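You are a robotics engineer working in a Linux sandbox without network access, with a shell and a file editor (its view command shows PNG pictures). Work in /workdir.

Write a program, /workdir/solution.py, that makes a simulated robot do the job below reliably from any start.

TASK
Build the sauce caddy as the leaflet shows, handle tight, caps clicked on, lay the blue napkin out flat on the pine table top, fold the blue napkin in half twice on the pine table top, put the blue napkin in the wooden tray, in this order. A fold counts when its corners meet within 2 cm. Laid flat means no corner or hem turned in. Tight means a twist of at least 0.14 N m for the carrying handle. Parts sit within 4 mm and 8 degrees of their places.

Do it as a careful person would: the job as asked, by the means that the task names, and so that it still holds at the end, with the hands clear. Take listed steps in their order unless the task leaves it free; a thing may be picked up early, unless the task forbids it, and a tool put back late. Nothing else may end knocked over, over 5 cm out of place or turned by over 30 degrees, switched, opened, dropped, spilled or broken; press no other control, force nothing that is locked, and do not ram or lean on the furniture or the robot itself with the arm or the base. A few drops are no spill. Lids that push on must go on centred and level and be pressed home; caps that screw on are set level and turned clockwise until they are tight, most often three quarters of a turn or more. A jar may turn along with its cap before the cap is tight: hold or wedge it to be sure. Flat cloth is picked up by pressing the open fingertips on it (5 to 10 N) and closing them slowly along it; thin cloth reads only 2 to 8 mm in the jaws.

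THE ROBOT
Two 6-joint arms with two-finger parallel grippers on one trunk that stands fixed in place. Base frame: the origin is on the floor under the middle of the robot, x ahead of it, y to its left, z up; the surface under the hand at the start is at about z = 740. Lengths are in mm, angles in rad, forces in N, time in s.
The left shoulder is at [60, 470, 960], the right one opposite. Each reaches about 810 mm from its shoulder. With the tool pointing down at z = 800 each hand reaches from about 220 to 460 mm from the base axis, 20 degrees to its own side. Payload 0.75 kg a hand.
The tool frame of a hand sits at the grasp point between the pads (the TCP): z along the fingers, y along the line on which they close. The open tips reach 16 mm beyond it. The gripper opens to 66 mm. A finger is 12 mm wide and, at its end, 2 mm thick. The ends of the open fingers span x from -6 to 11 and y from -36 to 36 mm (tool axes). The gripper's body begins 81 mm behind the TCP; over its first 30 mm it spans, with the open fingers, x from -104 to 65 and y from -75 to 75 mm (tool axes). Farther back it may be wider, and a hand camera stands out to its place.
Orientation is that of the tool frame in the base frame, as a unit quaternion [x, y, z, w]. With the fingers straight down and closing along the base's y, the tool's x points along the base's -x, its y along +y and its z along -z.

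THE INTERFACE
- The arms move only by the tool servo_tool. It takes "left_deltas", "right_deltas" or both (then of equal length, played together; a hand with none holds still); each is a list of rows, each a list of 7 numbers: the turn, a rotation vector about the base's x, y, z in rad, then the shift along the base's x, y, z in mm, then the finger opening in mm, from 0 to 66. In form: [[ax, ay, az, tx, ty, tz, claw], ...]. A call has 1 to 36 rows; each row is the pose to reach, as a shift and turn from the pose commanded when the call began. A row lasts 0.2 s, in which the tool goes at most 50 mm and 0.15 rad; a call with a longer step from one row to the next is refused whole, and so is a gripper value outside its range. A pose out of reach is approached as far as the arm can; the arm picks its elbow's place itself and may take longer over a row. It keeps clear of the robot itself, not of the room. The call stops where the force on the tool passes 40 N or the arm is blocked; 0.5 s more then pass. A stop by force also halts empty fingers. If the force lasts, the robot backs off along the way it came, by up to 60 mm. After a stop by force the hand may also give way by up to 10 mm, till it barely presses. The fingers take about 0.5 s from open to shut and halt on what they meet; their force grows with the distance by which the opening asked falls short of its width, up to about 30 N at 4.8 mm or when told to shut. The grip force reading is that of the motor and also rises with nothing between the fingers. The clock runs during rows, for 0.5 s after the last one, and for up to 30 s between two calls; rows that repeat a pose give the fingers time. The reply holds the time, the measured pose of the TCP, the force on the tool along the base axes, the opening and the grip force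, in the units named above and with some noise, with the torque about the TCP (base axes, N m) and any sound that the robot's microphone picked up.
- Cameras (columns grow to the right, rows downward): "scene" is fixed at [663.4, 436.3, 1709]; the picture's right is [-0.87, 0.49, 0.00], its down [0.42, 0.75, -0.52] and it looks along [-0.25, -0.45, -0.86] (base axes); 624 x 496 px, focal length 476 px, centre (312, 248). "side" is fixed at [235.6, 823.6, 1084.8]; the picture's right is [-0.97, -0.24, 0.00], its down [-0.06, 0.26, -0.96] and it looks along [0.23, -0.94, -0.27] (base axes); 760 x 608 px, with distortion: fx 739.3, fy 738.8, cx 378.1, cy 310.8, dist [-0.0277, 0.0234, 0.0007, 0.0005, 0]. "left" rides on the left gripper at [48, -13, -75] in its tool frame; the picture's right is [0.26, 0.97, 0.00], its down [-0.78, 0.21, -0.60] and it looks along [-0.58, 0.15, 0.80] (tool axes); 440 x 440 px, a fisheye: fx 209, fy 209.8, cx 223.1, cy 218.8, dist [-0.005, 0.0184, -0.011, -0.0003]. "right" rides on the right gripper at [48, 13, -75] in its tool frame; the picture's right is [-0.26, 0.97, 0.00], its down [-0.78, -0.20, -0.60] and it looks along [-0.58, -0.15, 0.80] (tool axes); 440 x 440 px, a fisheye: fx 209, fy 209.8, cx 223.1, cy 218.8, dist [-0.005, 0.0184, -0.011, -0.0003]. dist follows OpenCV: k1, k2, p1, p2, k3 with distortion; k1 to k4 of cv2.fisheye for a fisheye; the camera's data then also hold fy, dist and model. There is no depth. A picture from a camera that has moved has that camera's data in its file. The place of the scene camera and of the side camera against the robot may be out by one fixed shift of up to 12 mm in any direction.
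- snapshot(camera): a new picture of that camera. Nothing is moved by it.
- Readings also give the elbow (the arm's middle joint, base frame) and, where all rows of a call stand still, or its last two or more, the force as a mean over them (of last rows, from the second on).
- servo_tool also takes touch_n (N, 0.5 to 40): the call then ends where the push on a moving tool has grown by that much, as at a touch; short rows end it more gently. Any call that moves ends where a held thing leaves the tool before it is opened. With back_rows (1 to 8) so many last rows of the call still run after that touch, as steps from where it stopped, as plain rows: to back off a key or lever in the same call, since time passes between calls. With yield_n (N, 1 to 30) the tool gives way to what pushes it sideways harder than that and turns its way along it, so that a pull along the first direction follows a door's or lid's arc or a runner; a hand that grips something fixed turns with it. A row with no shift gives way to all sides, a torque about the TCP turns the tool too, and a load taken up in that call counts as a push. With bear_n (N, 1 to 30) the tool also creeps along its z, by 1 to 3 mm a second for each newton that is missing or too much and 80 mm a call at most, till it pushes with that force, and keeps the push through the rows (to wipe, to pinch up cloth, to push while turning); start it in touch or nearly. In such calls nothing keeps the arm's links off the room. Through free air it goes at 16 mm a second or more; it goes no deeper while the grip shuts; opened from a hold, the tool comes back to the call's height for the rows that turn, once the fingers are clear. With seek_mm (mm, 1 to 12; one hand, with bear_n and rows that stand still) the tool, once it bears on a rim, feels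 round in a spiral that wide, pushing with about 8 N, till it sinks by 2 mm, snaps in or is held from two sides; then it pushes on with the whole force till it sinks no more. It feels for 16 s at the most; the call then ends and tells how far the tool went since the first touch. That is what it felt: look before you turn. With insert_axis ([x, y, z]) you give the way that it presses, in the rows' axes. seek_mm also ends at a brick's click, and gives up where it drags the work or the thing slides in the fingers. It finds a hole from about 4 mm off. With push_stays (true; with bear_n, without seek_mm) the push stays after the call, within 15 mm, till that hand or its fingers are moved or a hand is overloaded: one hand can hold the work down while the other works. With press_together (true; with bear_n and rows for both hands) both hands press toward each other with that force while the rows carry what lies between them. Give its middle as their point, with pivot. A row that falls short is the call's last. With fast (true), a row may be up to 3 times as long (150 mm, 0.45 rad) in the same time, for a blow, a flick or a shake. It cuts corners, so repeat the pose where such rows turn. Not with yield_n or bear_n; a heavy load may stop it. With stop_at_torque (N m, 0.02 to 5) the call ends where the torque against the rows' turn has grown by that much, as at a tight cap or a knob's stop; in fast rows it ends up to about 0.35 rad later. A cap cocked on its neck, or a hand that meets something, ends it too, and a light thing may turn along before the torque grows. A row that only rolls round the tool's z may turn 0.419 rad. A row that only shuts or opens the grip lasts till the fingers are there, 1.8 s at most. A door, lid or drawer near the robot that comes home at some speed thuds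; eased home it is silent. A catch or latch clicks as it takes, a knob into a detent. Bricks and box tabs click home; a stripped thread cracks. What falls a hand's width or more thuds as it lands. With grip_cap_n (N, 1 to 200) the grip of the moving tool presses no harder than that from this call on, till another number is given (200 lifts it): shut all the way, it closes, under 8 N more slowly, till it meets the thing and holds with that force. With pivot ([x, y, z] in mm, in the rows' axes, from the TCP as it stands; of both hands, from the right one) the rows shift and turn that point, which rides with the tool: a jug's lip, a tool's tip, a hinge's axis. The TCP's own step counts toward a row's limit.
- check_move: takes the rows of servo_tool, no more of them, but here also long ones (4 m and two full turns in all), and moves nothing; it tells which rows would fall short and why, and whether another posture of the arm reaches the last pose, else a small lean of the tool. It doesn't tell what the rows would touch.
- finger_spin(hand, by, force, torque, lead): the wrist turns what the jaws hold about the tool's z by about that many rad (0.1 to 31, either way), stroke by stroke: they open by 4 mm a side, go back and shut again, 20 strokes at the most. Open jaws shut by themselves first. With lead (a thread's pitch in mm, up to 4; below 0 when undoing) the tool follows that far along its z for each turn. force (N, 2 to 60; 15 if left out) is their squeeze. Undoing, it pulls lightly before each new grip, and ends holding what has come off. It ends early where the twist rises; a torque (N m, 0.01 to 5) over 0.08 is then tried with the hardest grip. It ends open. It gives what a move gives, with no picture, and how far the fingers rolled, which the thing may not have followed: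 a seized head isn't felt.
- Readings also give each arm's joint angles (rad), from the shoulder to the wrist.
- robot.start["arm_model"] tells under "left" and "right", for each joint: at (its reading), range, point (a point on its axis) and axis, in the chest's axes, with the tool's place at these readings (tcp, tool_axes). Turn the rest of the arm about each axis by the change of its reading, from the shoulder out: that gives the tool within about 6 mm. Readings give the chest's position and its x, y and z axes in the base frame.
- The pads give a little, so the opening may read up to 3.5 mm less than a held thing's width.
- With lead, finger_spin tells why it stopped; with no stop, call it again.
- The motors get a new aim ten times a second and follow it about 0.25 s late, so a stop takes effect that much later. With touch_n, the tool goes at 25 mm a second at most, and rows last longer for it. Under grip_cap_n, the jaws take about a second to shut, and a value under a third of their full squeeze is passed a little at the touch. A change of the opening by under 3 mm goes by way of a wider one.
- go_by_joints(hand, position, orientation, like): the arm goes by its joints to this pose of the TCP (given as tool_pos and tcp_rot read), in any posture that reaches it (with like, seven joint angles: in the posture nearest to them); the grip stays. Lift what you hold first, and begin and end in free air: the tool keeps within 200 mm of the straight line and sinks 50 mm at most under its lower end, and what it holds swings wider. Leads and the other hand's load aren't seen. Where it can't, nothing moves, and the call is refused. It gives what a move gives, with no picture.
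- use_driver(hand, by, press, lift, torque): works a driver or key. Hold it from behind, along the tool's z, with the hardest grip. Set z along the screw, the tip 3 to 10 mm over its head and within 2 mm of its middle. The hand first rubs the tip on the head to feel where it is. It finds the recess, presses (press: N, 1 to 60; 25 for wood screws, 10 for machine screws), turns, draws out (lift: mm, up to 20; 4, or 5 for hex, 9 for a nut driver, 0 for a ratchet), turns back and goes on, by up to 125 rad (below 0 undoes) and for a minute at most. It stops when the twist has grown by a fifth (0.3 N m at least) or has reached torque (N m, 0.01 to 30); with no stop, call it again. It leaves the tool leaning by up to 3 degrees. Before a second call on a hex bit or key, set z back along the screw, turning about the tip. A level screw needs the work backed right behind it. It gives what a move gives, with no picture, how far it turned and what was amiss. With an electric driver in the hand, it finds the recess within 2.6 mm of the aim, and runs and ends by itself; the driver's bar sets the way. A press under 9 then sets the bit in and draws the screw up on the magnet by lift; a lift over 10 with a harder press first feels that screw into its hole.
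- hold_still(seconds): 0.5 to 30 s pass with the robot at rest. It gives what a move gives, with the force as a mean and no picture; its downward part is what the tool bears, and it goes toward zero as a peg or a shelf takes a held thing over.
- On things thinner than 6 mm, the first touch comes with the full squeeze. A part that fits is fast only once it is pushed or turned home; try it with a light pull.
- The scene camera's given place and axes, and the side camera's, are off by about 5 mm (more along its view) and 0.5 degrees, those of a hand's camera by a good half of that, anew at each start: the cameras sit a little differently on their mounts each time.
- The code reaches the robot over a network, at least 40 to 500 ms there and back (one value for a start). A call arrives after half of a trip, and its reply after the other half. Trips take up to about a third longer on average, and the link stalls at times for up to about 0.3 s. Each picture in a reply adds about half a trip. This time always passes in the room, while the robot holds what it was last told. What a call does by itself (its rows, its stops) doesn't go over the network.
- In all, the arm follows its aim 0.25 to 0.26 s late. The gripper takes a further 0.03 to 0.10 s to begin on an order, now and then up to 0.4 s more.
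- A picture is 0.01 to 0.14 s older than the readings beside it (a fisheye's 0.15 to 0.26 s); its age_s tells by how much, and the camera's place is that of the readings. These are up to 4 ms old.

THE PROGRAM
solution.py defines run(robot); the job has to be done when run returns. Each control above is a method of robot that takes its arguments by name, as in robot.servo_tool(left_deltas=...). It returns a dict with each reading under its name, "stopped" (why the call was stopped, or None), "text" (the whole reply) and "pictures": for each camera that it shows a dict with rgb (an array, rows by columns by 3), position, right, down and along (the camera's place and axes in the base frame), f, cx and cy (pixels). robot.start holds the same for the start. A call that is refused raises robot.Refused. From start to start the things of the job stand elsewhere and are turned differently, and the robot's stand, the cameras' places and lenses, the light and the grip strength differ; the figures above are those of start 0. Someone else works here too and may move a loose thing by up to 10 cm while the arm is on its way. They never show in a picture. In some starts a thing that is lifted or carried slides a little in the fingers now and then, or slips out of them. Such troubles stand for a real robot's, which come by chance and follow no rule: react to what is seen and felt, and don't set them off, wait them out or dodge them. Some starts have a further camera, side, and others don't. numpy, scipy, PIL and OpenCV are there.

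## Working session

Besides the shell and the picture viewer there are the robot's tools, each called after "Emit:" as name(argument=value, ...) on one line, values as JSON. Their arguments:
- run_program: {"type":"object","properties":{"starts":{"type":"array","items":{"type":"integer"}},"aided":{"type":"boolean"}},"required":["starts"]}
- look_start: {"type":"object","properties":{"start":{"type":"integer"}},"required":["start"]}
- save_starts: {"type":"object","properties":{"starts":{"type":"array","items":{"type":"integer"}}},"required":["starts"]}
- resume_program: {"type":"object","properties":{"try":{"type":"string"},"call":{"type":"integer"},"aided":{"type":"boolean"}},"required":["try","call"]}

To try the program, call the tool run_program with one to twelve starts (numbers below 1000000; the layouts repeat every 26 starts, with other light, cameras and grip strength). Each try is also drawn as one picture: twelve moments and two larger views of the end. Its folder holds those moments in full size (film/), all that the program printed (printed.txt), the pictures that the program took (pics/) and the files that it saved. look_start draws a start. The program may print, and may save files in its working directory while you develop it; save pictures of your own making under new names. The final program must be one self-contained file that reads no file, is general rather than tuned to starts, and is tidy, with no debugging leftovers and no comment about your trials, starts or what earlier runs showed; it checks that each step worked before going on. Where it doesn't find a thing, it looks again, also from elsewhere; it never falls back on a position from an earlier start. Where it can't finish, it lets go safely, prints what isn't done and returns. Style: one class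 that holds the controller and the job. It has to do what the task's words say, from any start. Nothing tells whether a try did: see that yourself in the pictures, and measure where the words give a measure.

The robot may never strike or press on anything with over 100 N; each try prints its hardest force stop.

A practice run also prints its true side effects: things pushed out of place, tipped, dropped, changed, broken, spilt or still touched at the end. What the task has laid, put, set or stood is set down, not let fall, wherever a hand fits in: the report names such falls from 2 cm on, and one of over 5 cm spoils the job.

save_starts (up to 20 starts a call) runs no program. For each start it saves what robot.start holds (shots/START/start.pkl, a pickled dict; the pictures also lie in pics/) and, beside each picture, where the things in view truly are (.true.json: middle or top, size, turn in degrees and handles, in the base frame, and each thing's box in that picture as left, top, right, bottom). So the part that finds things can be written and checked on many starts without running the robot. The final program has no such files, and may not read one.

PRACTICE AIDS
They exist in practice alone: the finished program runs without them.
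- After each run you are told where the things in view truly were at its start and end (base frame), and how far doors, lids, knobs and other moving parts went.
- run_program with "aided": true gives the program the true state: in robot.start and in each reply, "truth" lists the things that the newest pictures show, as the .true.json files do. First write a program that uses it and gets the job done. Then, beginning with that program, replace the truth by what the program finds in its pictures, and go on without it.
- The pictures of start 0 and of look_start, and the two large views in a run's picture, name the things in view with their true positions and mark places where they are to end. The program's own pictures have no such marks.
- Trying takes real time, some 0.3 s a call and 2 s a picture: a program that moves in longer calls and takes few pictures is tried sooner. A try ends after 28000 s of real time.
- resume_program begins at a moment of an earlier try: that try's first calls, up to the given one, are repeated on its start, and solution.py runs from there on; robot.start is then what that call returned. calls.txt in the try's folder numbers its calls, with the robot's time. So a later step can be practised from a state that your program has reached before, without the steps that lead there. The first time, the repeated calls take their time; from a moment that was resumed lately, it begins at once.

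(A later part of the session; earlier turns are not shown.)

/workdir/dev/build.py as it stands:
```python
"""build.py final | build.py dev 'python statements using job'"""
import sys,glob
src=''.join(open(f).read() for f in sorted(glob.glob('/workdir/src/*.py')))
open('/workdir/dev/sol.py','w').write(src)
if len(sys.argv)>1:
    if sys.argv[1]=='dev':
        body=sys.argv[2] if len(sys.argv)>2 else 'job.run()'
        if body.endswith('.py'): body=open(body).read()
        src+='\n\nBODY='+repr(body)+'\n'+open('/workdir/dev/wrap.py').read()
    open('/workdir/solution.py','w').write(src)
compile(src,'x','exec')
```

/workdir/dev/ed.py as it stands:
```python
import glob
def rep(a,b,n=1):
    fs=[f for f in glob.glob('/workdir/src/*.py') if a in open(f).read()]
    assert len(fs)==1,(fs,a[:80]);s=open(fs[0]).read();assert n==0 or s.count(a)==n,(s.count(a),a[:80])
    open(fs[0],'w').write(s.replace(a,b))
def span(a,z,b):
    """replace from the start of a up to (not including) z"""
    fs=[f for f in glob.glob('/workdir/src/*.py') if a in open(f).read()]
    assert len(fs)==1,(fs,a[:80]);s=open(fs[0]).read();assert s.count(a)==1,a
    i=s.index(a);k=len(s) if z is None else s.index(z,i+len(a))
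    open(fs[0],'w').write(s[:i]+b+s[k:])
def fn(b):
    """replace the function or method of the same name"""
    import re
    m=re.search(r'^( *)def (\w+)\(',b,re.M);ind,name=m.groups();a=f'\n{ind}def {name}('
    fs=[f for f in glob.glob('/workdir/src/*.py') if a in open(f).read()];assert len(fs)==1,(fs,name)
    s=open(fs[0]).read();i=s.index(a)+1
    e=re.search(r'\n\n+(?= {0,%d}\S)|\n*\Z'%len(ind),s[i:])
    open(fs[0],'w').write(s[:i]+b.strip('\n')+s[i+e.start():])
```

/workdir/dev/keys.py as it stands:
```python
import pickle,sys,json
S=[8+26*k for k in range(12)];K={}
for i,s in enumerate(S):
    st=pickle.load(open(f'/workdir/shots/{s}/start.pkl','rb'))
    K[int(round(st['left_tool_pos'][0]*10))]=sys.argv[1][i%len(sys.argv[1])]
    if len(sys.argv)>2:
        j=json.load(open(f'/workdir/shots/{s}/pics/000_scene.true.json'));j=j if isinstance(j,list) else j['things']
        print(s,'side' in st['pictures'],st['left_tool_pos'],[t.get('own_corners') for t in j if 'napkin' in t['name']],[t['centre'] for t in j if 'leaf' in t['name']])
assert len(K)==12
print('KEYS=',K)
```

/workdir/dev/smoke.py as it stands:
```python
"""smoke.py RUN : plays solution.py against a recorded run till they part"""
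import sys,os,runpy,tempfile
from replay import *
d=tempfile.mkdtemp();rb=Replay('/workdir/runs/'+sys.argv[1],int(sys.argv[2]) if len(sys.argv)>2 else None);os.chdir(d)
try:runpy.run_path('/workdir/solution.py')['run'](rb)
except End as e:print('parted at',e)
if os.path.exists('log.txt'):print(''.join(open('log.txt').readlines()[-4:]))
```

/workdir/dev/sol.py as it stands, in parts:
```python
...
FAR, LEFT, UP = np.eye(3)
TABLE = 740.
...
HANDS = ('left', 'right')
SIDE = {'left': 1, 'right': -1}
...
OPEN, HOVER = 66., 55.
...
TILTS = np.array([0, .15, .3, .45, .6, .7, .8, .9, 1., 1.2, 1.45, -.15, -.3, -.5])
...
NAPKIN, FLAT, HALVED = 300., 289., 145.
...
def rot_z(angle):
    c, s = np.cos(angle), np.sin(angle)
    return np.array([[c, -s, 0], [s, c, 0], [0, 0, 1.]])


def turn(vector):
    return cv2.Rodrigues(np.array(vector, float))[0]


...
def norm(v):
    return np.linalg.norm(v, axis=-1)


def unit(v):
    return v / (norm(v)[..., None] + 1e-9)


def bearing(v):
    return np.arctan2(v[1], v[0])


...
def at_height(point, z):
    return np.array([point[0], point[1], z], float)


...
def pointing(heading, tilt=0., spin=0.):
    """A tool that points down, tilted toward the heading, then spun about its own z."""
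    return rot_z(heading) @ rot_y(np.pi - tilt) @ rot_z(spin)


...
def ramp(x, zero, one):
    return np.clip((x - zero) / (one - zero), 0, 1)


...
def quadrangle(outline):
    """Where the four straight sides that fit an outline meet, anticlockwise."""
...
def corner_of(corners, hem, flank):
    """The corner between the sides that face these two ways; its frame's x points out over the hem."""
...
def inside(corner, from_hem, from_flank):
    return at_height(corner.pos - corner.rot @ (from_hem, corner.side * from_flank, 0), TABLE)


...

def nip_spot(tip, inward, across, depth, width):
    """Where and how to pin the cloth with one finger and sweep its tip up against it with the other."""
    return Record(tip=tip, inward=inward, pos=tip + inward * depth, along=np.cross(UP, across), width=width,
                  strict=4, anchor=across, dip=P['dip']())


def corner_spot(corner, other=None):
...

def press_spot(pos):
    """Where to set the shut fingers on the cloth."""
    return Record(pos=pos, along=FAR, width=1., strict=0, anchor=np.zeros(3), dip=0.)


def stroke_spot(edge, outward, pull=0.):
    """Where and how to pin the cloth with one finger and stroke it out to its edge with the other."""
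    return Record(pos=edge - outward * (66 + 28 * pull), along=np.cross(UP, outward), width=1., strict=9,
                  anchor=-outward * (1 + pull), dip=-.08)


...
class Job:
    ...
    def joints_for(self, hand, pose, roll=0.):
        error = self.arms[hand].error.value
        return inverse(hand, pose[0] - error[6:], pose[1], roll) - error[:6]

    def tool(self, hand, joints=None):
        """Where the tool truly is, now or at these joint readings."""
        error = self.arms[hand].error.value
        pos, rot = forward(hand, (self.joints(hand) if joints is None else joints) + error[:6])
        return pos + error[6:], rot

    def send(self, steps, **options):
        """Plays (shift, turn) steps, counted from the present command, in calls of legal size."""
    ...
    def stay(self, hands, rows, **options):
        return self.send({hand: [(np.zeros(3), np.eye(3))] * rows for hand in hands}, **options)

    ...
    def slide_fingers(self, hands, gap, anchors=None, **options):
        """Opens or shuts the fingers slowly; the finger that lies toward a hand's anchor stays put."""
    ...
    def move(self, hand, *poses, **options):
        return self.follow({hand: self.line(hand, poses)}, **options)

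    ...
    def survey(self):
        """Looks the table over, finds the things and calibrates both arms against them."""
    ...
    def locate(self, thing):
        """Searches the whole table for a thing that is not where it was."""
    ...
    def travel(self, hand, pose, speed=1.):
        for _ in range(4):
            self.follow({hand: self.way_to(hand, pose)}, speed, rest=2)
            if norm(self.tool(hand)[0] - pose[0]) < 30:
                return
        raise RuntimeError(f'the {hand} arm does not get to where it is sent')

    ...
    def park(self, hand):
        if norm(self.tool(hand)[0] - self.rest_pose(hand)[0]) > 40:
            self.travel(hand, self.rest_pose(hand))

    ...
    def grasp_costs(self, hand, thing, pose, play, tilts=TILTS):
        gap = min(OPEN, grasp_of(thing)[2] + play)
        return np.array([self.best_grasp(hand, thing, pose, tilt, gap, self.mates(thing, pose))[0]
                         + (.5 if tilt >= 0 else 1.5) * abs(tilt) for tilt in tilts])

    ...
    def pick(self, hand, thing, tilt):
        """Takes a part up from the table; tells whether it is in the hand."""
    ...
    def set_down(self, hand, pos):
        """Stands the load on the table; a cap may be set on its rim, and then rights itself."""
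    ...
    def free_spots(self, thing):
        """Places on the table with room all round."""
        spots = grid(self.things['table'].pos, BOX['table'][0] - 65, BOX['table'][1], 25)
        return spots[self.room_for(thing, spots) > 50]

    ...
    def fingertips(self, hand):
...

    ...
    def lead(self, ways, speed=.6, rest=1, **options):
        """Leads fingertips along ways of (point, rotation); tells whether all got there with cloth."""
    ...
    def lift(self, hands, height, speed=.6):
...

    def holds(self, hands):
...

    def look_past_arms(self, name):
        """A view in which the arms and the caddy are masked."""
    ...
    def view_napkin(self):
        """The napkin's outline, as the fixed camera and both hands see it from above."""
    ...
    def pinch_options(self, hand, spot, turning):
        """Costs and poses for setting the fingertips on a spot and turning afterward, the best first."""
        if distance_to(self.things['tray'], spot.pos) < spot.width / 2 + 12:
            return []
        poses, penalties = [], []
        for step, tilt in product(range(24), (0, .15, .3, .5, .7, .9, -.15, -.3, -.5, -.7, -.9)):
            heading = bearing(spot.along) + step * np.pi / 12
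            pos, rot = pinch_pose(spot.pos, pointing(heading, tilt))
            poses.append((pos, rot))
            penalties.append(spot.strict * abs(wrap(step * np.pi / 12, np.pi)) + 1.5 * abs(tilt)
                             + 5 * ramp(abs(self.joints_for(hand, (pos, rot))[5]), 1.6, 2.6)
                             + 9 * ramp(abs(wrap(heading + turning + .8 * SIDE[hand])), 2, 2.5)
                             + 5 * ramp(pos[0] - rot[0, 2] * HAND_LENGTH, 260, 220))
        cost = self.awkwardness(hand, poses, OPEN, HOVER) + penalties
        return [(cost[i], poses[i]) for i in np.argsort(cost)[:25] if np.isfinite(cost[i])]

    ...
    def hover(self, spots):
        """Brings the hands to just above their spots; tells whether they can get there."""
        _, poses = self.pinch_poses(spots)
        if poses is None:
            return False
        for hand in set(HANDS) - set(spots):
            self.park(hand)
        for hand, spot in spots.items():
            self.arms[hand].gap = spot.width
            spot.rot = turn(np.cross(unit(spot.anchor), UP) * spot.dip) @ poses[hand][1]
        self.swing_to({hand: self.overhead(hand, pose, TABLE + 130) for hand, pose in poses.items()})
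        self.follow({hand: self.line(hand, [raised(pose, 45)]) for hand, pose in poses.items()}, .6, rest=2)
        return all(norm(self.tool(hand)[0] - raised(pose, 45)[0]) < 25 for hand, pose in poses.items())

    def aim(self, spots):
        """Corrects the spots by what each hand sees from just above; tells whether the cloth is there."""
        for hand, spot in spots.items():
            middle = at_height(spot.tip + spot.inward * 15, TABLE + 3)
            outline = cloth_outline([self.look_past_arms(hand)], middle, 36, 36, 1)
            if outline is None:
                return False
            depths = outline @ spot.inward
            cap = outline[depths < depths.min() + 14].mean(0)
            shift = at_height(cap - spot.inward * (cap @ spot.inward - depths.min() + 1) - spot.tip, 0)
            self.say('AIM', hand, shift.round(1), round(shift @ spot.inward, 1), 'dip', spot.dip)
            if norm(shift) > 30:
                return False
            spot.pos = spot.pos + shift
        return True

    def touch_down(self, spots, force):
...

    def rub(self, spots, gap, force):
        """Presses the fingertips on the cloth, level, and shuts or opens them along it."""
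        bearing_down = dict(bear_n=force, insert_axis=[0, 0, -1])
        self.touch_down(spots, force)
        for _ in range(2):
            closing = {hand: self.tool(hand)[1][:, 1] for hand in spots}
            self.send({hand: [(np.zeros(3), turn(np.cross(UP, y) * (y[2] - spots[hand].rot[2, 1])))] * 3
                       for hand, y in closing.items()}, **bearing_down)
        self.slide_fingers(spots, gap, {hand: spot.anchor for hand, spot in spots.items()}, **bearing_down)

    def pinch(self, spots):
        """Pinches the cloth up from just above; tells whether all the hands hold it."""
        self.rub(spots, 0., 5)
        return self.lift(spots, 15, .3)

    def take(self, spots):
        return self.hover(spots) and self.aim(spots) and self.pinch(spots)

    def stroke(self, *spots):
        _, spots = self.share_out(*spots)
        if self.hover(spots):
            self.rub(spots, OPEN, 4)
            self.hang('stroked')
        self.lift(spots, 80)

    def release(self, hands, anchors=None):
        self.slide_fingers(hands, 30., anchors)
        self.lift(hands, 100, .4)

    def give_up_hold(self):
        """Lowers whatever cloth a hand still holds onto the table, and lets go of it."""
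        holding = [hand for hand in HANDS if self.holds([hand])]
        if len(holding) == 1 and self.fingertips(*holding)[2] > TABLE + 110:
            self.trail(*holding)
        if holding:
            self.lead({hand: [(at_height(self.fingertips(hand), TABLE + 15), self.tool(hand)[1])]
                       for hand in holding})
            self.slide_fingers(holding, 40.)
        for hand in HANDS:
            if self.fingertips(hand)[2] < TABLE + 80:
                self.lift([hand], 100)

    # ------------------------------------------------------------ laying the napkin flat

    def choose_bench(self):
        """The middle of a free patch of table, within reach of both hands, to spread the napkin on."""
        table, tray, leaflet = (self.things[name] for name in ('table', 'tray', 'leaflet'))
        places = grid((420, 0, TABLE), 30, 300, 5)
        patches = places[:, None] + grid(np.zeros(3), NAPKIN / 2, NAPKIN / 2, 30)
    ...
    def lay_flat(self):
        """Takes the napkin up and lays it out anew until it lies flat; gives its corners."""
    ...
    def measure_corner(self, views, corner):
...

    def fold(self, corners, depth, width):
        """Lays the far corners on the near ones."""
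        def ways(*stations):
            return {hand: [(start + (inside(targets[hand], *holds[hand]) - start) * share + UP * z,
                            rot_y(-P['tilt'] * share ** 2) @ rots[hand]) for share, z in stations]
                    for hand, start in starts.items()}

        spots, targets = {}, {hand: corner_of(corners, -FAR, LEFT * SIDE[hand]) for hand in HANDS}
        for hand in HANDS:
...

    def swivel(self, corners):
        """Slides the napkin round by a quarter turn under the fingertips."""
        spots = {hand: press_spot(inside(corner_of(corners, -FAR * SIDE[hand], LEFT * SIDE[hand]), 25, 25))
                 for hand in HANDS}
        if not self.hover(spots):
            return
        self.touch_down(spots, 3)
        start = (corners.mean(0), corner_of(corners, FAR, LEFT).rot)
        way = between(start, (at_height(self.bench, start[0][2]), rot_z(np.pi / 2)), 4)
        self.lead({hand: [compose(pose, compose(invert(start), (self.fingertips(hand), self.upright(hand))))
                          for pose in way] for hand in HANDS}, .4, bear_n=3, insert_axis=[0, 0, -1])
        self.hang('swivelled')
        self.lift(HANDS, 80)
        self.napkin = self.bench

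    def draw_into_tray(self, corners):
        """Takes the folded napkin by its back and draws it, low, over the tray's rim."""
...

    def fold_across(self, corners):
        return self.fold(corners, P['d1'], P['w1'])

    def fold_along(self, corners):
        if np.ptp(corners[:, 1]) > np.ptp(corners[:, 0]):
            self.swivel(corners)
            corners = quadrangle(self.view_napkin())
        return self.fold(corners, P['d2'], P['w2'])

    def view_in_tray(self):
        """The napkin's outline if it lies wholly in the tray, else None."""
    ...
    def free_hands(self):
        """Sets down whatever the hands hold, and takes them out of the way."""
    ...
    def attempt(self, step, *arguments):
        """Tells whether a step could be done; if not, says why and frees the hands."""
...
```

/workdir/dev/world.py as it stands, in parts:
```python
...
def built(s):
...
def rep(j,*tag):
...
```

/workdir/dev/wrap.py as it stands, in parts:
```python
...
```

```bash
cd /workdir/dev; cp -r ../src src_bak4; cat > e.py <<'E'
from ed import *
fn('''
def nip_spot(tip, inward, across, depth, width):
    """Where and how to pin the cloth with one finger and sweep its tip up against it with the other."""
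    return Record(tip=tip, inward=inward, depth=depth, pos=tip + inward * depth, across=across, width=width,
                  strict=4, anchor=across, dip=.03)
''')
fn('''
def press_spot(pos):
    """Where to set the shut fingers on the cloth."""
    return Record(pos=pos, across=FAR, width=1., strict=0, anchor=np.zeros(3), dip=0.)
''')
span('def stroke_spot(',None,'''def flank_spot(corners, side):
    """Where and how to gather the cloth evenly, halfway along its left or right flank."""
    near, far = [corner_of(corners, hem, LEFT * side).pos for hem in (-FAR, FAR)]
    across = unit(far - near)
    spot = nip_spot((near + far) / 2, np.cross(across, UP) * side, across, P['d'](), P['w']())
    spot.strict, spot.anchor, spot.dip = 9, np.zeros(3), 0.
    return spot


P = dict(depth=12., d=lambda: 18., w=lambda: 44., lip=34., force=lambda: 8, z=6.)

''')
rep("bearing(spot.along) + step","bearing(spot.across) + np.pi / 2 + step")
rep("""            spot.rot = turn(np.cross(unit(spot.anchor), UP) * spot.dip) @ poses[hand][1]
""","""            spot.rot = turn(np.cross(spot.across, UP) * spot.dip) @ poses[hand][1]
""")
rep("""            self.say('AIM', hand, shift.round(1), round(shift @ spot.inward, 1), 'dip', spot.dip)
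            if norm(shift) > 30:
                return False
            spot.pos = spot.pos + shift
""","""            self.say('AIM', hand, shift.round(1), round(shift @ spot.inward, 1), 'dip', round(spot.rot[2, 1] * np.sign(spot.rot[:, 1] @ spot.across), 2), spot.width, spot.depth)
            if norm(shift) > 30:
                return False
            spot.pos, spot.tip = spot.pos + shift, spot.tip + shift
""")
span('    def rub(','    def release(','''    def pinch(self, spots):
        """Presses the fingertips on the cloth, level, shuts them along it and lifts a little."""
        bearing_down = dict(bear_n=P['force'](), insert_axis=[0, 0, -1])
        self.say('FORCE', bearing_down['bear_n'])
        self.touch_down(spots, bearing_down['bear_n'])
        for _ in range(2):
            closing = {hand: self.tool(hand)[1][:, 1] for hand in spots}
            self.send({hand: [(np.zeros(3), turn(np.cross(UP, y) * (y[2] - spots[hand].rot[2, 1])))] * 3
                       for hand, y in closing.items()}, **bearing_down)
        self.say('LANDED', {hand: (self.fingertips(hand) - spot.pos).round(1) for hand, spot in spots.items()})
        self.slide_fingers(spots, 0., {hand: spot.anchor for hand, spot in spots.items()}, **bearing_down)
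        return self.lift(spots, 15, .3)

    def take(self, spots):
        """Pinches the cloth up; a hand that misses it tries again at another slant."""
        if not self.hover(spots):
            return False
        for slant in (.05, -.1, .14, 0):
            if not self.aim(spots):
                return False
            self.pinch(spots)
            spots = {hand: spot for hand, spot in spots.items() if not self.holds([hand])}
            if not spots:
                return True
            for hand, spot in spots.items():
                self.arms[hand].gap = spot.width
                spot.rot = turn(np.cross(spot.across, UP) * slant) @ spot.rot
            self.lead({hand: [(at_height(spot.pos, TABLE + 45), spot.rot)] for hand, spot in spots.items()}, rest=3)
        return False

    def carry(self, way, speed, **options):
        """Moves both hands as one, so that the middle between their fingertips follows a way."""
        chord = self.fingertips('left') - self.fingertips('right')
        start = (self.fingertips('right') + chord / 2, rot_z(bearing(chord) - np.pi / 2))
        return self.lead({hand: [(point + LEFT * SIDE[hand] * norm(chord) / 2, start[1].T @ self.tool(hand)[1])
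                                 for point in way] for hand in HANDS}, speed, **options)

''')
span('    def fold(self','    def swivel(','''    def fold(self, corners):
        """Takes the napkin up by the middles of its flanks, so that its halves hang together, and lays it down."""
        def way(*stations):
            return [self.bench + (x, 0, z) for x, z in stations]

        if not (self.take({hand: flank_spot(corners, SIDE[hand]) for hand in HANDS}) and self.lift(HANDS, 50, .4)):
            return False
        self.stay(HANDS, 2)
        views = [self.look_past_arms(name) for name in HANDS]
        self.hang('tent')
        if not (self.lift(HANDS, 95, .4) and self.carry(way((-150, 160)), .6, rest=4)):
            return False
        self.hang('hung')
        if not self.carry(way((-135, 142), (-35, 112), (65, 25), (85, P['z'])), .4):
            return False
        self.hang('down')
        self.release(HANDS, {hand: -FAR for hand in HANDS})
        self.hang('off')
        self.napkin = self.bench
        return True

''')
rep("self.fold(corners, P['d1'], P['w1'])","self.fold(corners)")
rep("self.fold(corners, P['d2'], P['w2'])","self.fold(corners)")
E
python3 e.py; python3 build.py; cat traced.txt; cat > q.py <<'E'
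from world import *
for s in (0,3,8):
    j=built(s);j.aim=lambda s:True;b=j.bench
    for L,a in ((300,0),(300,.2),(145,0),(145,-.1)):
        c=b+np.array([(-150,-L/2,2),(150,-L/2,2),(150,L/2,2),(-150,L/2,2)])@rot_z(a).T
        r=j.fold(c);print(s,b,L,r,[(j.tool(h)[1][:,2].round(2),j.tool(h)[1][:,1].round(2)) for h in HANDS]);rep(j,s,L,r)
        for h in HANDS:j.park(h)
E
python3 q.py
```

```text
route way_up examine pick set_down look_at fit lower locate seated pinch spread trail hover fold take_by_tip give_up_hold make_room free_hands swivel take
0 [420.   0. 740.] 300 True [(array([ 0.01, -0.3 , -0.95]), array([ 1.  , -0.  ,  0.02])), (array([ 0.01,  0.01, -1.  ]), array([-1.  ,  0.  , -0.01]))]
0 [420.   0. 740.] 300 True [(array([ 0.  , -0.01, -1.  ]), array([ 1.  , -0.01,  0.  ])), (array([ 0.01,  0.3 , -0.96]), array([-1.  ,  0.01, -0.01]))]
0 [420.   0. 740.] 145 True [(array([ 0.  , -0.48, -0.88]), array([ 1., -0.,  0.])), (array([ 0.  ,  0.65, -0.76]), array([-1., -0., -0.]))]
0 [420.   0. 740.] 145 True [(array([ 0.  , -0.48, -0.88]), array([1., 0., 0.])), (array([-0.  ,  0.78, -0.62]), array([-1.  , -0.01, -0.  ]))]
3 [425.   0. 740.] 300 True [(array([ 0.02, -0.3 , -0.95]), array([ 1.  , -0.  ,  0.02])), (array([ 0.01,  0.01, -1.  ]), array([-1.  ,  0.  , -0.01]))]
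3 [425.   0. 740.] 300 True [(array([ 0.  , -0.3 , -0.95]), array([ 1.  , -0.01,  0.01])), (array([ 0.01,  0.01, -1.  ]), array([-1.  ,  0.01, -0.01]))]
3 [425.   0. 740.] 145 True [(array([ 0.  , -0.65, -0.76]), array([ 1., -0.,  0.])), (array([ 0.  ,  0.48, -0.88]), array([-1.,  0., -0.]))]
3 [425.   0. 740.] 145 True [(array([ 0.  , -0.48, -0.88]), array([1.  , 0.01, 0.  ])), (array([-0.  ,  0.78, -0.62]), array([-1.  , -0.01, -0.  ]))]
8 [425.   0. 740.] 300 True [(array([ 0.02, -0.01, -1.  ]), array([1.  , 0.  , 0.02])), (array([ 0.01,  0.3 , -0.95]), array([-1.  , -0.  , -0.02]))]
8 [425.   0. 740.] 300 True [(array([ 0.  , -0.3 , -0.95]), array([ 1.  , -0.01,  0.01])), (array([ 0.01,  0.01, -1.  ]), array([-1.  ,  0.  , -0.01]))]
8 [425.   0. 740.] 145 True [(array([ 0.  , -0.48, -0.88]), array([ 1., -0.,  0.])), (array([-0.  ,  0.65, -0.76]), array([-1.  , -0.01, -0.  ]))]
8 [425.   0. 740.] 145 True [(array([ 0.  , -0.48, -0.88]), array([1., 0., 0.])), (array([-0.01,  0.78, -0.62]), array([-1.  , -0.01, -0.  ]))]
```

```bash
cd /workdir/dev; cat > t.py <<'E'
#resume 056_start216 155
job.choose_bench=lambda:np.array([420.,-62,TABLE]);job.bench=job.choose_bench()
c=quadrangle(job.view_napkin())
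for step in (job.fold_across,job.fold_along):
    job.say('STEP',step.__name__);r=step(c);job.give_up_hold();c=quadrangle(job.view_napkin())
job.say('STEP tray');job.draw_into_tray(c);job.give_up_hold();job.view_in_tray()
E
python3 build.py dev t.py
```

```text
(no output)
```

Emit:
resume_program(try="056_start216", call=155, aided=true)

```text
start 216: the program ran to its end; ended at 501 s after 101 calls; force stops 0; side effects: none; picture: runs/057_start216/film.png
truly, at the start (base frame, mm): sauce caddy middle [387.0, 189.0, 760.0], turned 14.0 degrees; red squeeze bottle middle [521.0, 262.0, 787.0], turned -5.0 degrees; yellow squeeze bottle middle [565.0, 385.0, 787.0], turned -21.0 degrees; green squeeze bottle middle [473.0, 333.0, 787.0], turned -176.0 degrees; salt shaker middle [587.0, -340.0, 778.0], turned 22.0 degrees; carrying handle middle [523.0, -261.0, 811.0], turned -173.0 degrees; red nozzle cap middle [544.0, 456.0, 756.0], turned 23.0 degrees; yellow nozzle cap middle [427.0, 426.0, 756.0], turned -20.0 degrees; green nozzle cap middle [573.0, -16.0, 756.0], turned -116.0 degrees; blue napkin middle [447.0, -52.0, 761.0], its own corners [[450.0, -18.0, 741.0], [419.0, -131.0, 742.0], [411.0, -1.0, 741.0], [507.0, 41.0, 740.0]], 19% lying open; pine table top top [590.0, 0.0, 740.0], turned 90.0 degrees; tray top [377.0, -354.0, 745.0], turned -91.0 degrees; wooden tray middle [377.0, -354.0, 751.0], turned -91.0 degrees
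truly, at the end (base frame, mm): sauce caddy middle [387.0, 193.0, 760.0], turned 13.0 degrees; red squeeze bottle middle [521.0, 262.0, 787.0], turned -5.0 degrees; yellow squeeze bottle middle [565.0, 385.0, 787.0], turned -21.0 degrees; green squeeze bottle middle [473.0, 333.0, 787.0], turned -176.0 degrees; salt shaker middle [587.0, -340.0, 778.0], turned 22.0 degrees; carrying handle middle [429.0, -625.0, 811.0], turned 141.0 degrees; red nozzle cap middle [544.0, 456.0, 756.0], turned 23.0 degrees; yellow nozzle cap middle [427.0, 426.0, 756.0], turned -20.0 degrees; green nozzle cap middle [554.0, -627.0, 756.0], turned -99.0 degrees; blue napkin middle [392.0, -349.0, 753.0], its own corners [[411.0, -250.0, 759.0], [295.0, -318.0, 746.0], [291.0, -292.0, 746.0], [440.0, -243.0, 769.0]], 32% lying open; pine table top top [590.0, 0.0, 740.0], turned 90.0 degrees; tray top [377.0, -354.0, 745.0], turned -91.0 degrees; wooden tray middle [377.0, -354.0, 751.0], turned -91.0 degrees
```

```bash
cd /workdir/dev; cat > fl <<'E'
#!/bin/bash
grep -E "STEP|LANDED|AIM|HANG|NAP|= pinch|<|Error" ../runs/$(printf %03d $((10#$1)))_start$2/log.txt | awk -v a=${3:-0} -v b=${4:-99999} '($1+0>=a && $1+0<=b)' | sed 's/array//g; s/  */ /g; s/Fy.* g / g /; s/axis.*//; s/, /,/g; s/\. / /g' | cut -c1-${W:-210}
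E
./fl 57 216; python3 fv.py 57 384 5 216
```

```text
159 t307 NAP view [[560,-207,743],[275,-192,741],[274,96,741],[566,81,754]] open 99 754.0 []
159 t307 STEP fold_across
162 t312 AIM left [0.5 4.5 0 ] -4.6 dip 0.0 44.0 18.0
163 t312 AIM right [ 0.3 -4.7 0 ] -4.7 dip -0.0 44.0 18.0
169 t322 LANDED {'left': ([ 2.6,-2.9,1 ]),'right': ([0.3,1.3,0.2])}
171 t330 = pinch True gaps 1.7 1.8
176 t333 HANG tent [[509,-213,741],[322,-198,741],[310,89,741],[523,71,754]] [] tips [421 80 797.] [ 422 -183 804.] span 263.2  g 1.7 1.8
179 t340 HANG hung [[276,-228,795],[282,-203,781],[275,81,772],[284,62,776]] [('10',29),('32',21)] tips [271 66 907.] [ 272 -192 907.] span 258.8  g 1.7 1.8
181 t345 HANG down [[408,-229,741],[370,-208,741],[362,85,741],[366,62,741]] [('10',43),('32',23)] tips [497 68 744.] [ 500 -190 744.] span 257.4  g 1.7 1.8
184 t351 HANG off [[407,-229,741],[369,-207,741],[363,84,741],[366,61,741]] [('10',44),('32',23)] tips [514 71 835.] [ 512 -194 835.] span 265.2  g 29.8 30.3
188 t354 NAP view [[407,-229,741],[369,-207,741],[363,84,741],[366,61,741]] open 50 758.0 [('10',44),('32',23)]
188 t354 STEP fold_along
196 t376 HANG swivelled [[585,-95,741],[562,-132,741],[271,-140,741],[294,-137,741]] [('10',44),('32',23)] tips [ 300 -113 742.] [540 -10 743.] span 260.9  g 0.0 0.1
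202 t388 NAP view [[583,-95,741],[561,-133,741],[269,-137,741],[292,-134,741]] open 52 759.0 [('10',44),('32',23)]
205 t394 AIM left [0.1 4.2 0 ] -4.2 dip 0.0 44.0 18.0
206 t394 AIM right [-0.8 -5.6 0 ] -5.6 dip -0.0 44.0 18.0
212 t404 LANDED {'left': ([ 0.8,-2.7,3.1]),'right': ([1.5,1.5,2 ])}
213 t413 < servo_tool {'bear_n': 8} STOP ['stopped in row 10 (left hand): the held thing left the tool']
215 t417 = pinch True gaps 2.4 1.7
220 t420 HANG tent [[561,-77,741],[518,-125,741],[314,-139,741],[314,-118,741]] [('10',64),('32',21)] tips [424 -15 797.] [ 436 -115 807.] span 101.3  g 2.4 1.7
223 t427 HANG hung [[302,-11,741],[277,-113,795],[255,-114,758],[239,1,741]] [('21',43),('30',64)] tips [273 -15 910.] [ 271 -112 908.] span 97.2  g 2.4 1.7
225 t433 HANG down [[383,-13,741],[385,-110,741],[349,-100,741],[339,41,741]] [('21',37),('30',70)] tips [496 -16 746.] [ 499 -106 745.] span 89.9  g 2.4 1.7
228 t439 HANG off [[385,-13,741],[386,-109,741],[351,-99,741],[337,42,741]] [('21',36)] tips [510 -9 833.] [ 512 -113 835.] span 103.9  g 29.8 29.8
232 t442 NAP view [[385,-13,741],[386,-109,741],[351,-99,741],[337,42,741]] open 32 770.0 [('21',36)]
232 t442 STEP tray
242 t464 LANDED {'right': ([1 ,1.2,2.8])}
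244 t469 = pinch True gaps 65.9 1.9
245 t469 HANG held [[377,-13,743],[380,-110,741],[348,-101,741],[339,51,741]] [('21',33)] tips [ 287 598 1053.] [477 -57 754.] span 745.4  g 65.9 1.9
249 t488 HANG rim [[424,-151,741],[319,-189,741],[321,-160,741],[477,-128,741]] [('21',29),('30',58)] tips [ 286 598 1053.] [ 378 -280 797.] span 919.9  g 65.9 1.9
253 t497 HANG laid [[411,-250,759],[295,-318,746],[291,-292,746],[440,-243,769]] [('21',26),('30',31)] tips [ 286 598 1053.] [ 375 -430 858.] span 1050.9  g 65.9 30.1
256 t500 NAP tray [[411,-250,759],[295,-318,746],[291,-292,746],[440,-243,769]] open 32 779.0 [('21',26),('30',31)]
```

View /workdir/v/a.png

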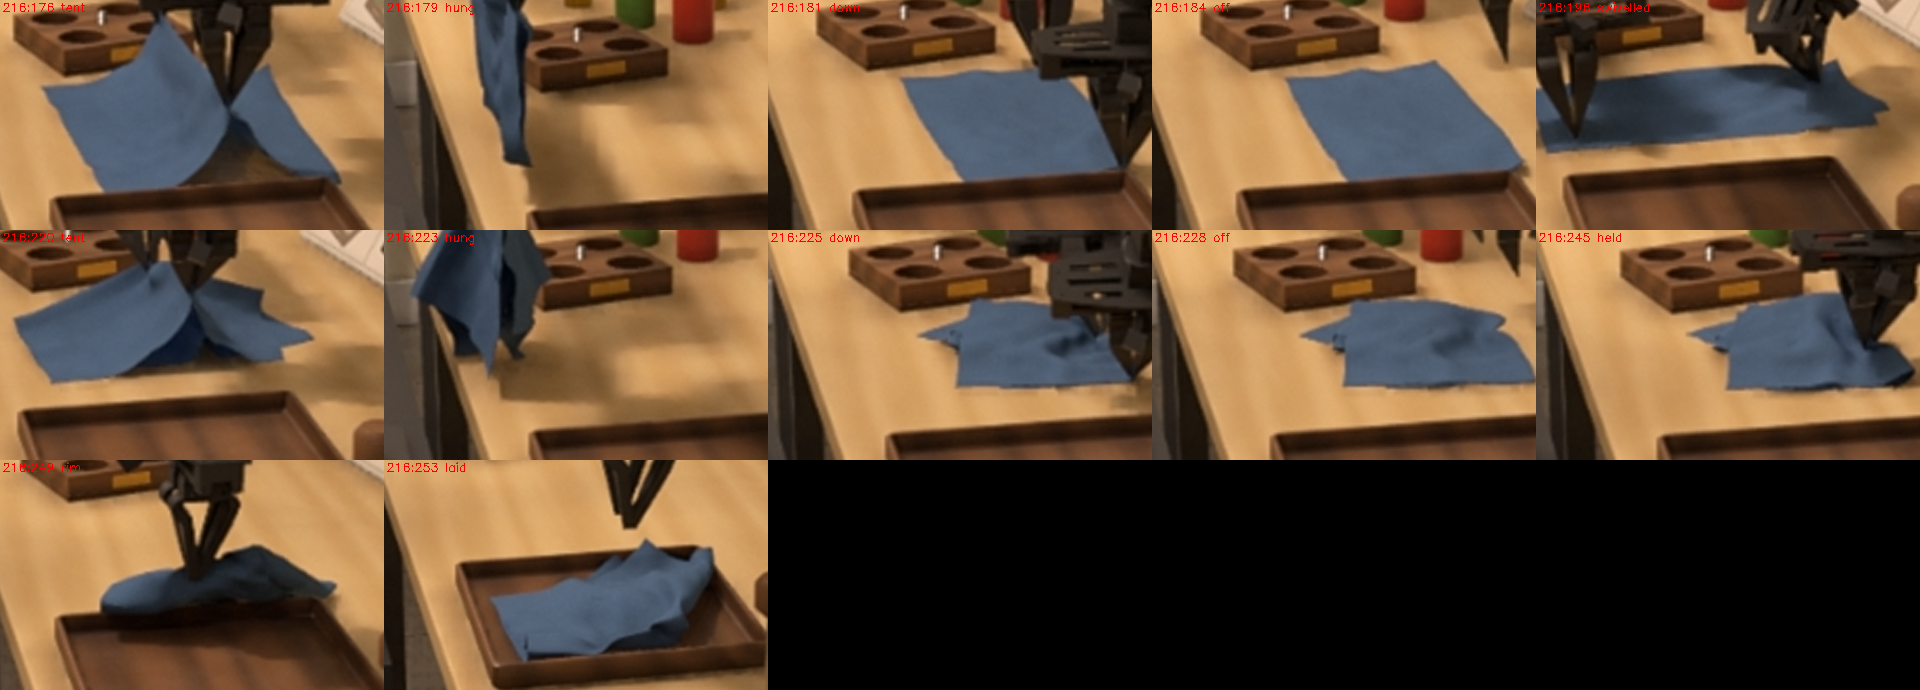

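```bash
cd /workdir/dev; cp -r ../src src_bak5; grep -n "JOINT_\|^FLAT\|^HALVED\|^NAPKIN\|^STAND\|FINGERTIP =" ../src/10_geometry.py; grep -n "def " ../src/80_caddy.py ../src/60_seeing.py | cut -c1-120; sed -n '/def pick(/,/def set_down/p' ../src/80_caddy.py | head -5; grep -n "caddy" ../src/80_caddy.py | head -40
```

```text
30:JOINT_LOW = np.array([-2.9, -1.7, 0.52, -2.9, -1.7, -2.9])
31:JOINT_HIGH = np.array([2.9, 1.205, 2.9, 2.9, 2.08, 2.9])
32:STAND = np.array([130., 860.])  # The x and z of the upper front edge of what the arms stand on.
34:FINGERTIP = np.array([3.7, 0., 16.])
64:NAPKIN, FLAT, HALVED = 300., 289., 145.
183:    return ((q > JOINT_LOW) & (q < JOINT_HIGH)).all(-1)
../src/80_caddy.py:3:    def seat(self, thing):
../src/80_caddy.py:7:    def carried(self, hand):
../src/80_caddy.py:13:    def follow_up(self):
../src/80_caddy.py:22:    def find_plate(self, views):
../src/80_caddy.py:27:        def evidence(view):
../src/80_caddy.py:42:    def pick(self, hand, thing, tilt):
../src/80_caddy.py:49:        def grasp():
../src/80_caddy.py:72:    def check_hold(self, hand, view):
../src/80_caddy.py:90:    def let_go(self, hand, play=14):
../src/80_caddy.py:101:    def holding_at(self, hand, pos, rot):
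../src/80_caddy.py:108:    def held_tilt(self, hand):
../src/80_caddy.py:112:    def bring(self, hand, pose, height):
../src/80_caddy.py:120:    def press(self, hand, force, rows, **options):
../src/80_caddy.py:123:    def lower(self, hand, pos):
../src/80_caddy.py:133:    def set_down(self, hand, pos):
../src/80_caddy.py:147:    def offer_up(self, hand, thing, height):
../src/80_caddy.py:169:    def engage(self, hand, thing, rim, home):
../src/80_caddy.py:181:    def roll(self, hand, centre, angle, **options):
../src/80_caddy.py:187:    def screw_on(self, hand, handle):
../src/80_caddy.py:217:    def put_in_well(self, hand, thing):
../src/80_caddy.py:220:    def click_on(self, hand, cap):
../src/80_caddy.py:234:    def seated(self, hand, thing):
../src/80_caddy.py:244:    def route(self, thing):
../src/80_caddy.py:265:    def way_up(self, thing):
../src/80_caddy.py:281:    def cheapest(options, thing):
../src/80_caddy.py:287:    def room_for(self, thing, places):
../src/80_caddy.py:291:    def free_spots(self, thing):
../src/80_caddy.py:296:    def fit(self, thing, join):
../src/80_caddy.py:312:    def nearer(self, hand):
../src/80_caddy.py:320:    def make_room(self):
../src/80_caddy.py:350:    def build_caddy(self):
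../src/60_seeing.py:4:    def camera_pose(picture):
../src/60_seeing.py:8:    def look(self, name):
../src/60_seeing.py:35:    def refresh(self, view):
../src/60_seeing.py:57:    def add_thing(self, name, kind, colour, base=None, offset=()):
../src/60_seeing.py:62:    def scan(self, views, thing, near=None, radius=0.):
../src/60_seeing.py:83:    def find_all(self, views):
../src/60_seeing.py:91:    def calibrate(self, views, sightings, noise):
../src/60_seeing.py:100:    def spot(self, views, radius):
../src/60_seeing.py:113:    def edges(view, thing, reach):
../src/60_seeing.py:118:    def finger_edges(view, reach):
../src/60_seeing.py:127:    def list_things(self):
../src/60_seeing.py:139:    def survey(self):
../src/60_seeing.py:150:    def overview(self):
../src/60_seeing.py:156:    def sweep(self):
../src/60_seeing.py:171:    def locate(self, thing):
../src/60_seeing.py:193:    def examine(self, views, thing, radius):
../src/60_seeing.py:206:    def work_out(self, fixed, views):
../src/60_seeing.py:207:        def fingers(reach):
../src/60_seeing.py:227:    def measure(self, views, thing, sigma, frame=None, reaches=(8, 5, 3, 2, 2)):
../src/60_seeing.py:243:    def isolate(self, view, thing):
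../src/60_seeing.py:260:    def recheck(self, views, thing):
../src/60_seeing.py:275:    def find_heap(self, views):
    def pick(self, hand, thing, tilt):
        """Takes a part up from the table; tells whether it is in the hand."""
        arm, width = self.arms[hand], grasp_of(thing)[2]
        self.park(OTHER[hand])
        cost, heading = self.best_grasp(hand, thing, (thing.pos, thing.rot), tilt, min(OPEN, width + 22))
11:        return [load] + [thing for thing in self.things.values() if thing.fitted and load.kind == 'caddy']
23:        """Turns the caddy's frame so that the brass plate lies toward its -y."""
24:        caddy = self.things['caddy']
25:        sides = [caddy.rot @ rot_z(k * np.pi / 2) for k in range(4)]
28:            view = self.isolate(view, caddy)
29:            brass, weight = np.transpose([brassiness(view, caddy.pos, rot) for rot in sides])
36:            places = [sides[side] @ (x, -y, z) + caddy.pos
38:            for view in self.look_at(sides[side] @ (0, -68, 14) + caddy.pos, places):
40:        caddy.rot = sides[total.argmax()]
149:        caddy = self.things['caddy']
157:                if not self.recheck([view], caddy) and extra:
158:                    self.locate(caddy)
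167:        raise RuntimeError('the caddy does not stay in its place')
188:        """Turns the handle home stroke by stroke, bearing down so that the caddy can't turn along."""
207:            self.recheck([self.look(hand)], self.things['caddy'])
218:        return self.engage(hand, thing, BOX['caddy'][2] - WELL_FLOOR, 0)
239:        self.recheck([view], self.things['caddy'])
321:        """Carries the empty caddy by its handle to where it is out of the napkin's way."""
322:        caddy, handle, table = (self.things[name] for name in ('caddy', 'handle', 'table'))
327:            pos = spots[(cost + 3 * np.maximum(135 - self.room_for(caddy, spots), 0)).argmin()]
328:            if caddy.pos[1] > pos[1] - 70:
330:            heading = bearing(caddy.pos + pos - 2 * SHOULDER[hand])
334:            self.recheck([self.look(hand)], caddy)
339:                arm.load, arm.hold = caddy, compose(invert(self.tool(hand)), (caddy.pos, caddy.rot))
341:                self.move(hand, self.holding_at(hand, at_height(caddy.pos, TABLE + 35), pointing(heading)), speed=.3)
346:            caddy.pos, caddy.rot = at_height(caddy.pos, TABLE), rot_z(bearing(caddy.rot[:, 0]))
347:            if not self.recheck([self.look(hand)], caddy):
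348:                self.locate(caddy)
350:    def build_caddy(self):
```

```bash
cd /workdir/dev; cat > e.py <<'E'
from ed import *
span('def flank_spot(',None,'''def fold_spot(corner, slant, from_hem, from_flank):
    """The nip for a corner that is to be folded over; it pins the cloth this far from hem and flank."""
    inward, across = [-corner.rot @ (np.cos(a), corner.side * np.sin(a), 0) for a in (np.pi / 4, slant)]
    pin = inside(corner, from_hem, from_flank)
    spot = nip_spot(corner.pos, inward, across, 0., (pin - corner.pos) @ across + 7)
    spot.pos, spot.strict, spot.pin = pin - across * spot.width / 2, 7, (from_hem, from_flank)
    return spot


P = dict(depth=12., lip=34., force=lambda: 8, z=8., open=44.)

''')
span('    def carry(','    def release(','')
span('    def fold(self','    def swivel(','''    def fold(self, corners, nips):
        """Lays the far corners on the near ones."""
        def ways(*stations):
            return {hand: [(start + (inside(targets[hand], *spots[hand].pin) - start) * share + UP * z, rots[hand])
                           for share, z in stations] for hand, start in starts.items()}

        spots = {hand: fold_spot(corner_of(corners, FAR, LEFT * SIDE[hand]), *nips[hand]) for hand in HANDS}
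        targets = {hand: corner_of(corners, -FAR, LEFT * SIDE[hand]) for hand in HANDS}
        if not self.take(spots):
            return False
        self.hang('held')
        starts = {hand: at_height(self.fingertips(hand), TABLE) for hand in HANDS}
        rots = {hand: self.tool(hand)[1] for hand in HANDS}
        if not self.lead(ways((.2, 50), (.4, 88), (.55, 100), (.7, 90)), .4, rest=2):
            return False
        views = [self.look_past_arms(name) for name in ('scene', *HANDS)]
        self.hang('mid')
        for target in targets.values():
            self.measure_corner(views, target)
        if not (self.lead(ways((.87, 58), (.98, 28), (1, P['z'] + 4)), .35) and self.lead(ways((1, P['z'])), .3)):
            return False
        self.hang('down')
        for hand in HANDS:
            self.arms[hand].gap = P['open']
        self.stay(HANDS, 4)
        self.lift(HANDS, 100, .4)
        self.hang('off')
        self.napkin = corners.mean(0) - FAR * NAPKIN / 4
        return True

''')
rep("""    def fold_across(self, corners):
        return self.fold(corners)""","""    def fold_across(self, corners):
        return self.fold(corners, P['n1'])""")
rep("        return self.fold(corners)\n","        return self.fold(corners, P['n2'])\n")
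rep("""                             + 5 * ramp(abs(self.joints_for(hand, (pos, rot))[5]), 1.6, 2.6)
""","""                             + 5 * ramp(abs(q[5]), 1.6, 2.6) + 3 * ramp(q[1], 1.16, 1.2)
""")
rep("""            poses.append((pos, rot))
            penalties.append(spot.strict""","""            poses.append((pos, rot))
            q = self.joints_for(hand, (pos, rot))
            penalties.append(spot.strict""")
E
python3 e.py; python3 build.py; cat > v.py <<'E'
D,H=np.pi/4,np.pi/2
V=dict(A=dict(n1=dict(left=(D,15,15),right=(D,15,15)),n2=dict(left=(D,18,18),right=(D,20,20))),
       B=dict(n1=dict(left=(H,9,21),right=(H,9,21)),n2=dict(left=(D,18,18),right=(H,13,27))))
E
cat > q.py <<'E'
from world import *
exec(open('v.py').read())
for s in (0,8):
  j=built(s);j.aim=lambda s:True;b=j.bench-(0,62*(s==8),0)
  for v in 'AB':
    for L,a in ((300,0),(145,0)):
        c=b+np.array([(-145,-L/2,2),(145,-L/2,2),(145,L/2,2),(-145,L/2,2)])@rot_z(a).T
        r=j.fold(c,V[v]['n1' if L>200 else 'n2']);print(s,v,b,L,r,[(j.tool(h)[1][:,2].round(2),j.tool(h)[1][:,1].round(2)) for h in HANDS]);rep(j,s,L,r)
        for h in HANDS:j.park(h)
E
python3 q.py | sed 's/array//g'
```

```text
0 A [420.   0. 740.] 300 True [(([ 0.09, -0.14, -0.99]), ([ 0.71,  0.71, -0.03])), (([ 0.1 ,  0.15, -0.98]), ([-0.71,  0.71,  0.03]))]
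0 A [420.   0. 740.] 145 True [(([ 0.33, -0.36, -0.87]), ([ 0.71,  0.71, -0.03])), (([ 0.32,  0.36, -0.87]), ([-0.71,  0.71,  0.03]))]
0 B [420.   0. 740.] 300 True [(([ 0.15, -0.04, -0.99]), ([ 0.  ,  1.  , -0.04])), (([ 0.16,  0.04, -0.99]), ([-0.  ,  1.  ,  0.04]))]
0 B [420.   0. 740.] 145 True [(([ 0.44, -0.47, -0.76]), ([ 0.71,  0.71, -0.03])), (([ 0.48,  0.03, -0.88]), ([0.  , 1.  , 0.03]))]
8 A [425. -62. 740.] 300 True [(([ 0.33, -0.37, -0.87]), ([ 0.71,  0.71, -0.03])), (([ 0.1 ,  0.14, -0.99]), ([-0.71,  0.71,  0.03]))]
8 A [425. -62. 740.] 145 True [(([ 0.44, -0.48, -0.76]), ([ 0.71,  0.71, -0.03])), (([ 0.2 ,  0.24, -0.95]), ([-0.71,  0.71,  0.03]))]
8 B [425. -62. 740.] 300 True [(([ 0.48, -0.03, -0.88]), ([-0.  ,  1.  , -0.04])), (([ 0.15,  0.04, -0.99]), ([-0.  ,  1.  ,  0.04]))]
8 B [425. -62. 740.] 145 True [(([ 0.44, -0.47, -0.76]), ([ 0.71,  0.71, -0.03])), (([ 0.29,  0.03, -0.96]), ([-0.  ,  1.  ,  0.03]))]
```

```bash
cd /workdir/dev; cat > x2.py <<'E'
rng=np.random.default_rng(int(abs(job.reading['left_tool_pos'][0]*10+job.reading['right_tool_pos'][1]*1000)))
key=KEYS.get(int(round(job.reading['left_tool_pos'][0]*10)),'A')
def clear(job,t,to):
    for _ in range(3):
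        c=job.grasp_costs('right',t,(t.pos,t.rot),22)
        if job.pick('right',t,TILTS[c.argmin()]):
            s=job.free_spots(t);job.set_down('right',s[norm(s-to).argmin()]);break
        if t.pos is None:job.locate(t)
def prep(job):
    job.survey();job.say('VAR',key)
    c=job.things['caddy'];d=rot_z(.245)@LEFT;R=pointing(.245-np.pi/2);p=at_height(c.pos-d*92,TABLE+36)
    job.park('right');job.arms['left'].gap=OPEN;job.travel('left',(p+UP*70,R));job.move('left',(p,R),speed=.4,rest=1);job.move('left',(p+d*105,R),speed=.3,rest=1)
    job.move('left',(p+d*90,R),(p+d*90+UP*120,R));c.pos=np.array([366.,273,TABLE]);job.park('left')
    job.attempt(clear,job,job.things['handle'],(430,-620,TABLE))
    job.attempt(clear,job,min((t for t in job.things.values() if t.kind=='cap'),key=lambda t:abs(t.pos[1])),(560,-620,TABLE))
    job.heap=np.zeros((0,3));job.free_hands();job.say('BUILT')
    job.choose_bench=lambda:np.array([420.,-20,TABLE]);job.bench=job.choose_bench()
def cycle(job,tray):
    c=job.lay_flat()
    for step in (job.fold_across,job.fold_along):
        for _ in range(3):
            job.say('STEP',step.__name__);r=step(c);job.give_up_hold();c=quadrangle(job.view_napkin())
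            if r:break
    if tray:
        job.say('STEP tray');job.draw_into_tray(c);job.give_up_hold();job.view_in_tray()
def limit(T):
    view=job.view_napkin
    def v():
        o=view()
        if job.reading['t']>T:raise KeyError('time')
        return o
    job.view_napkin=v
E
(python3 keys.py AB; cat x2.py v.py; cat <<'E'
P.update(force=lambda:int(rng.choice([5,10])));limit(950)
prep(job)
for v in (key,'AB'[key=='A'],key):
    job.say('CYCLE',v);P.update(V[v]);cycle(job,False)
E
) > t.py; python3 build.py dev t.py; python3 smoke.py 056_start8
```

```text
parted at (30, 'servo_tool')
27 t38 VAR A
```

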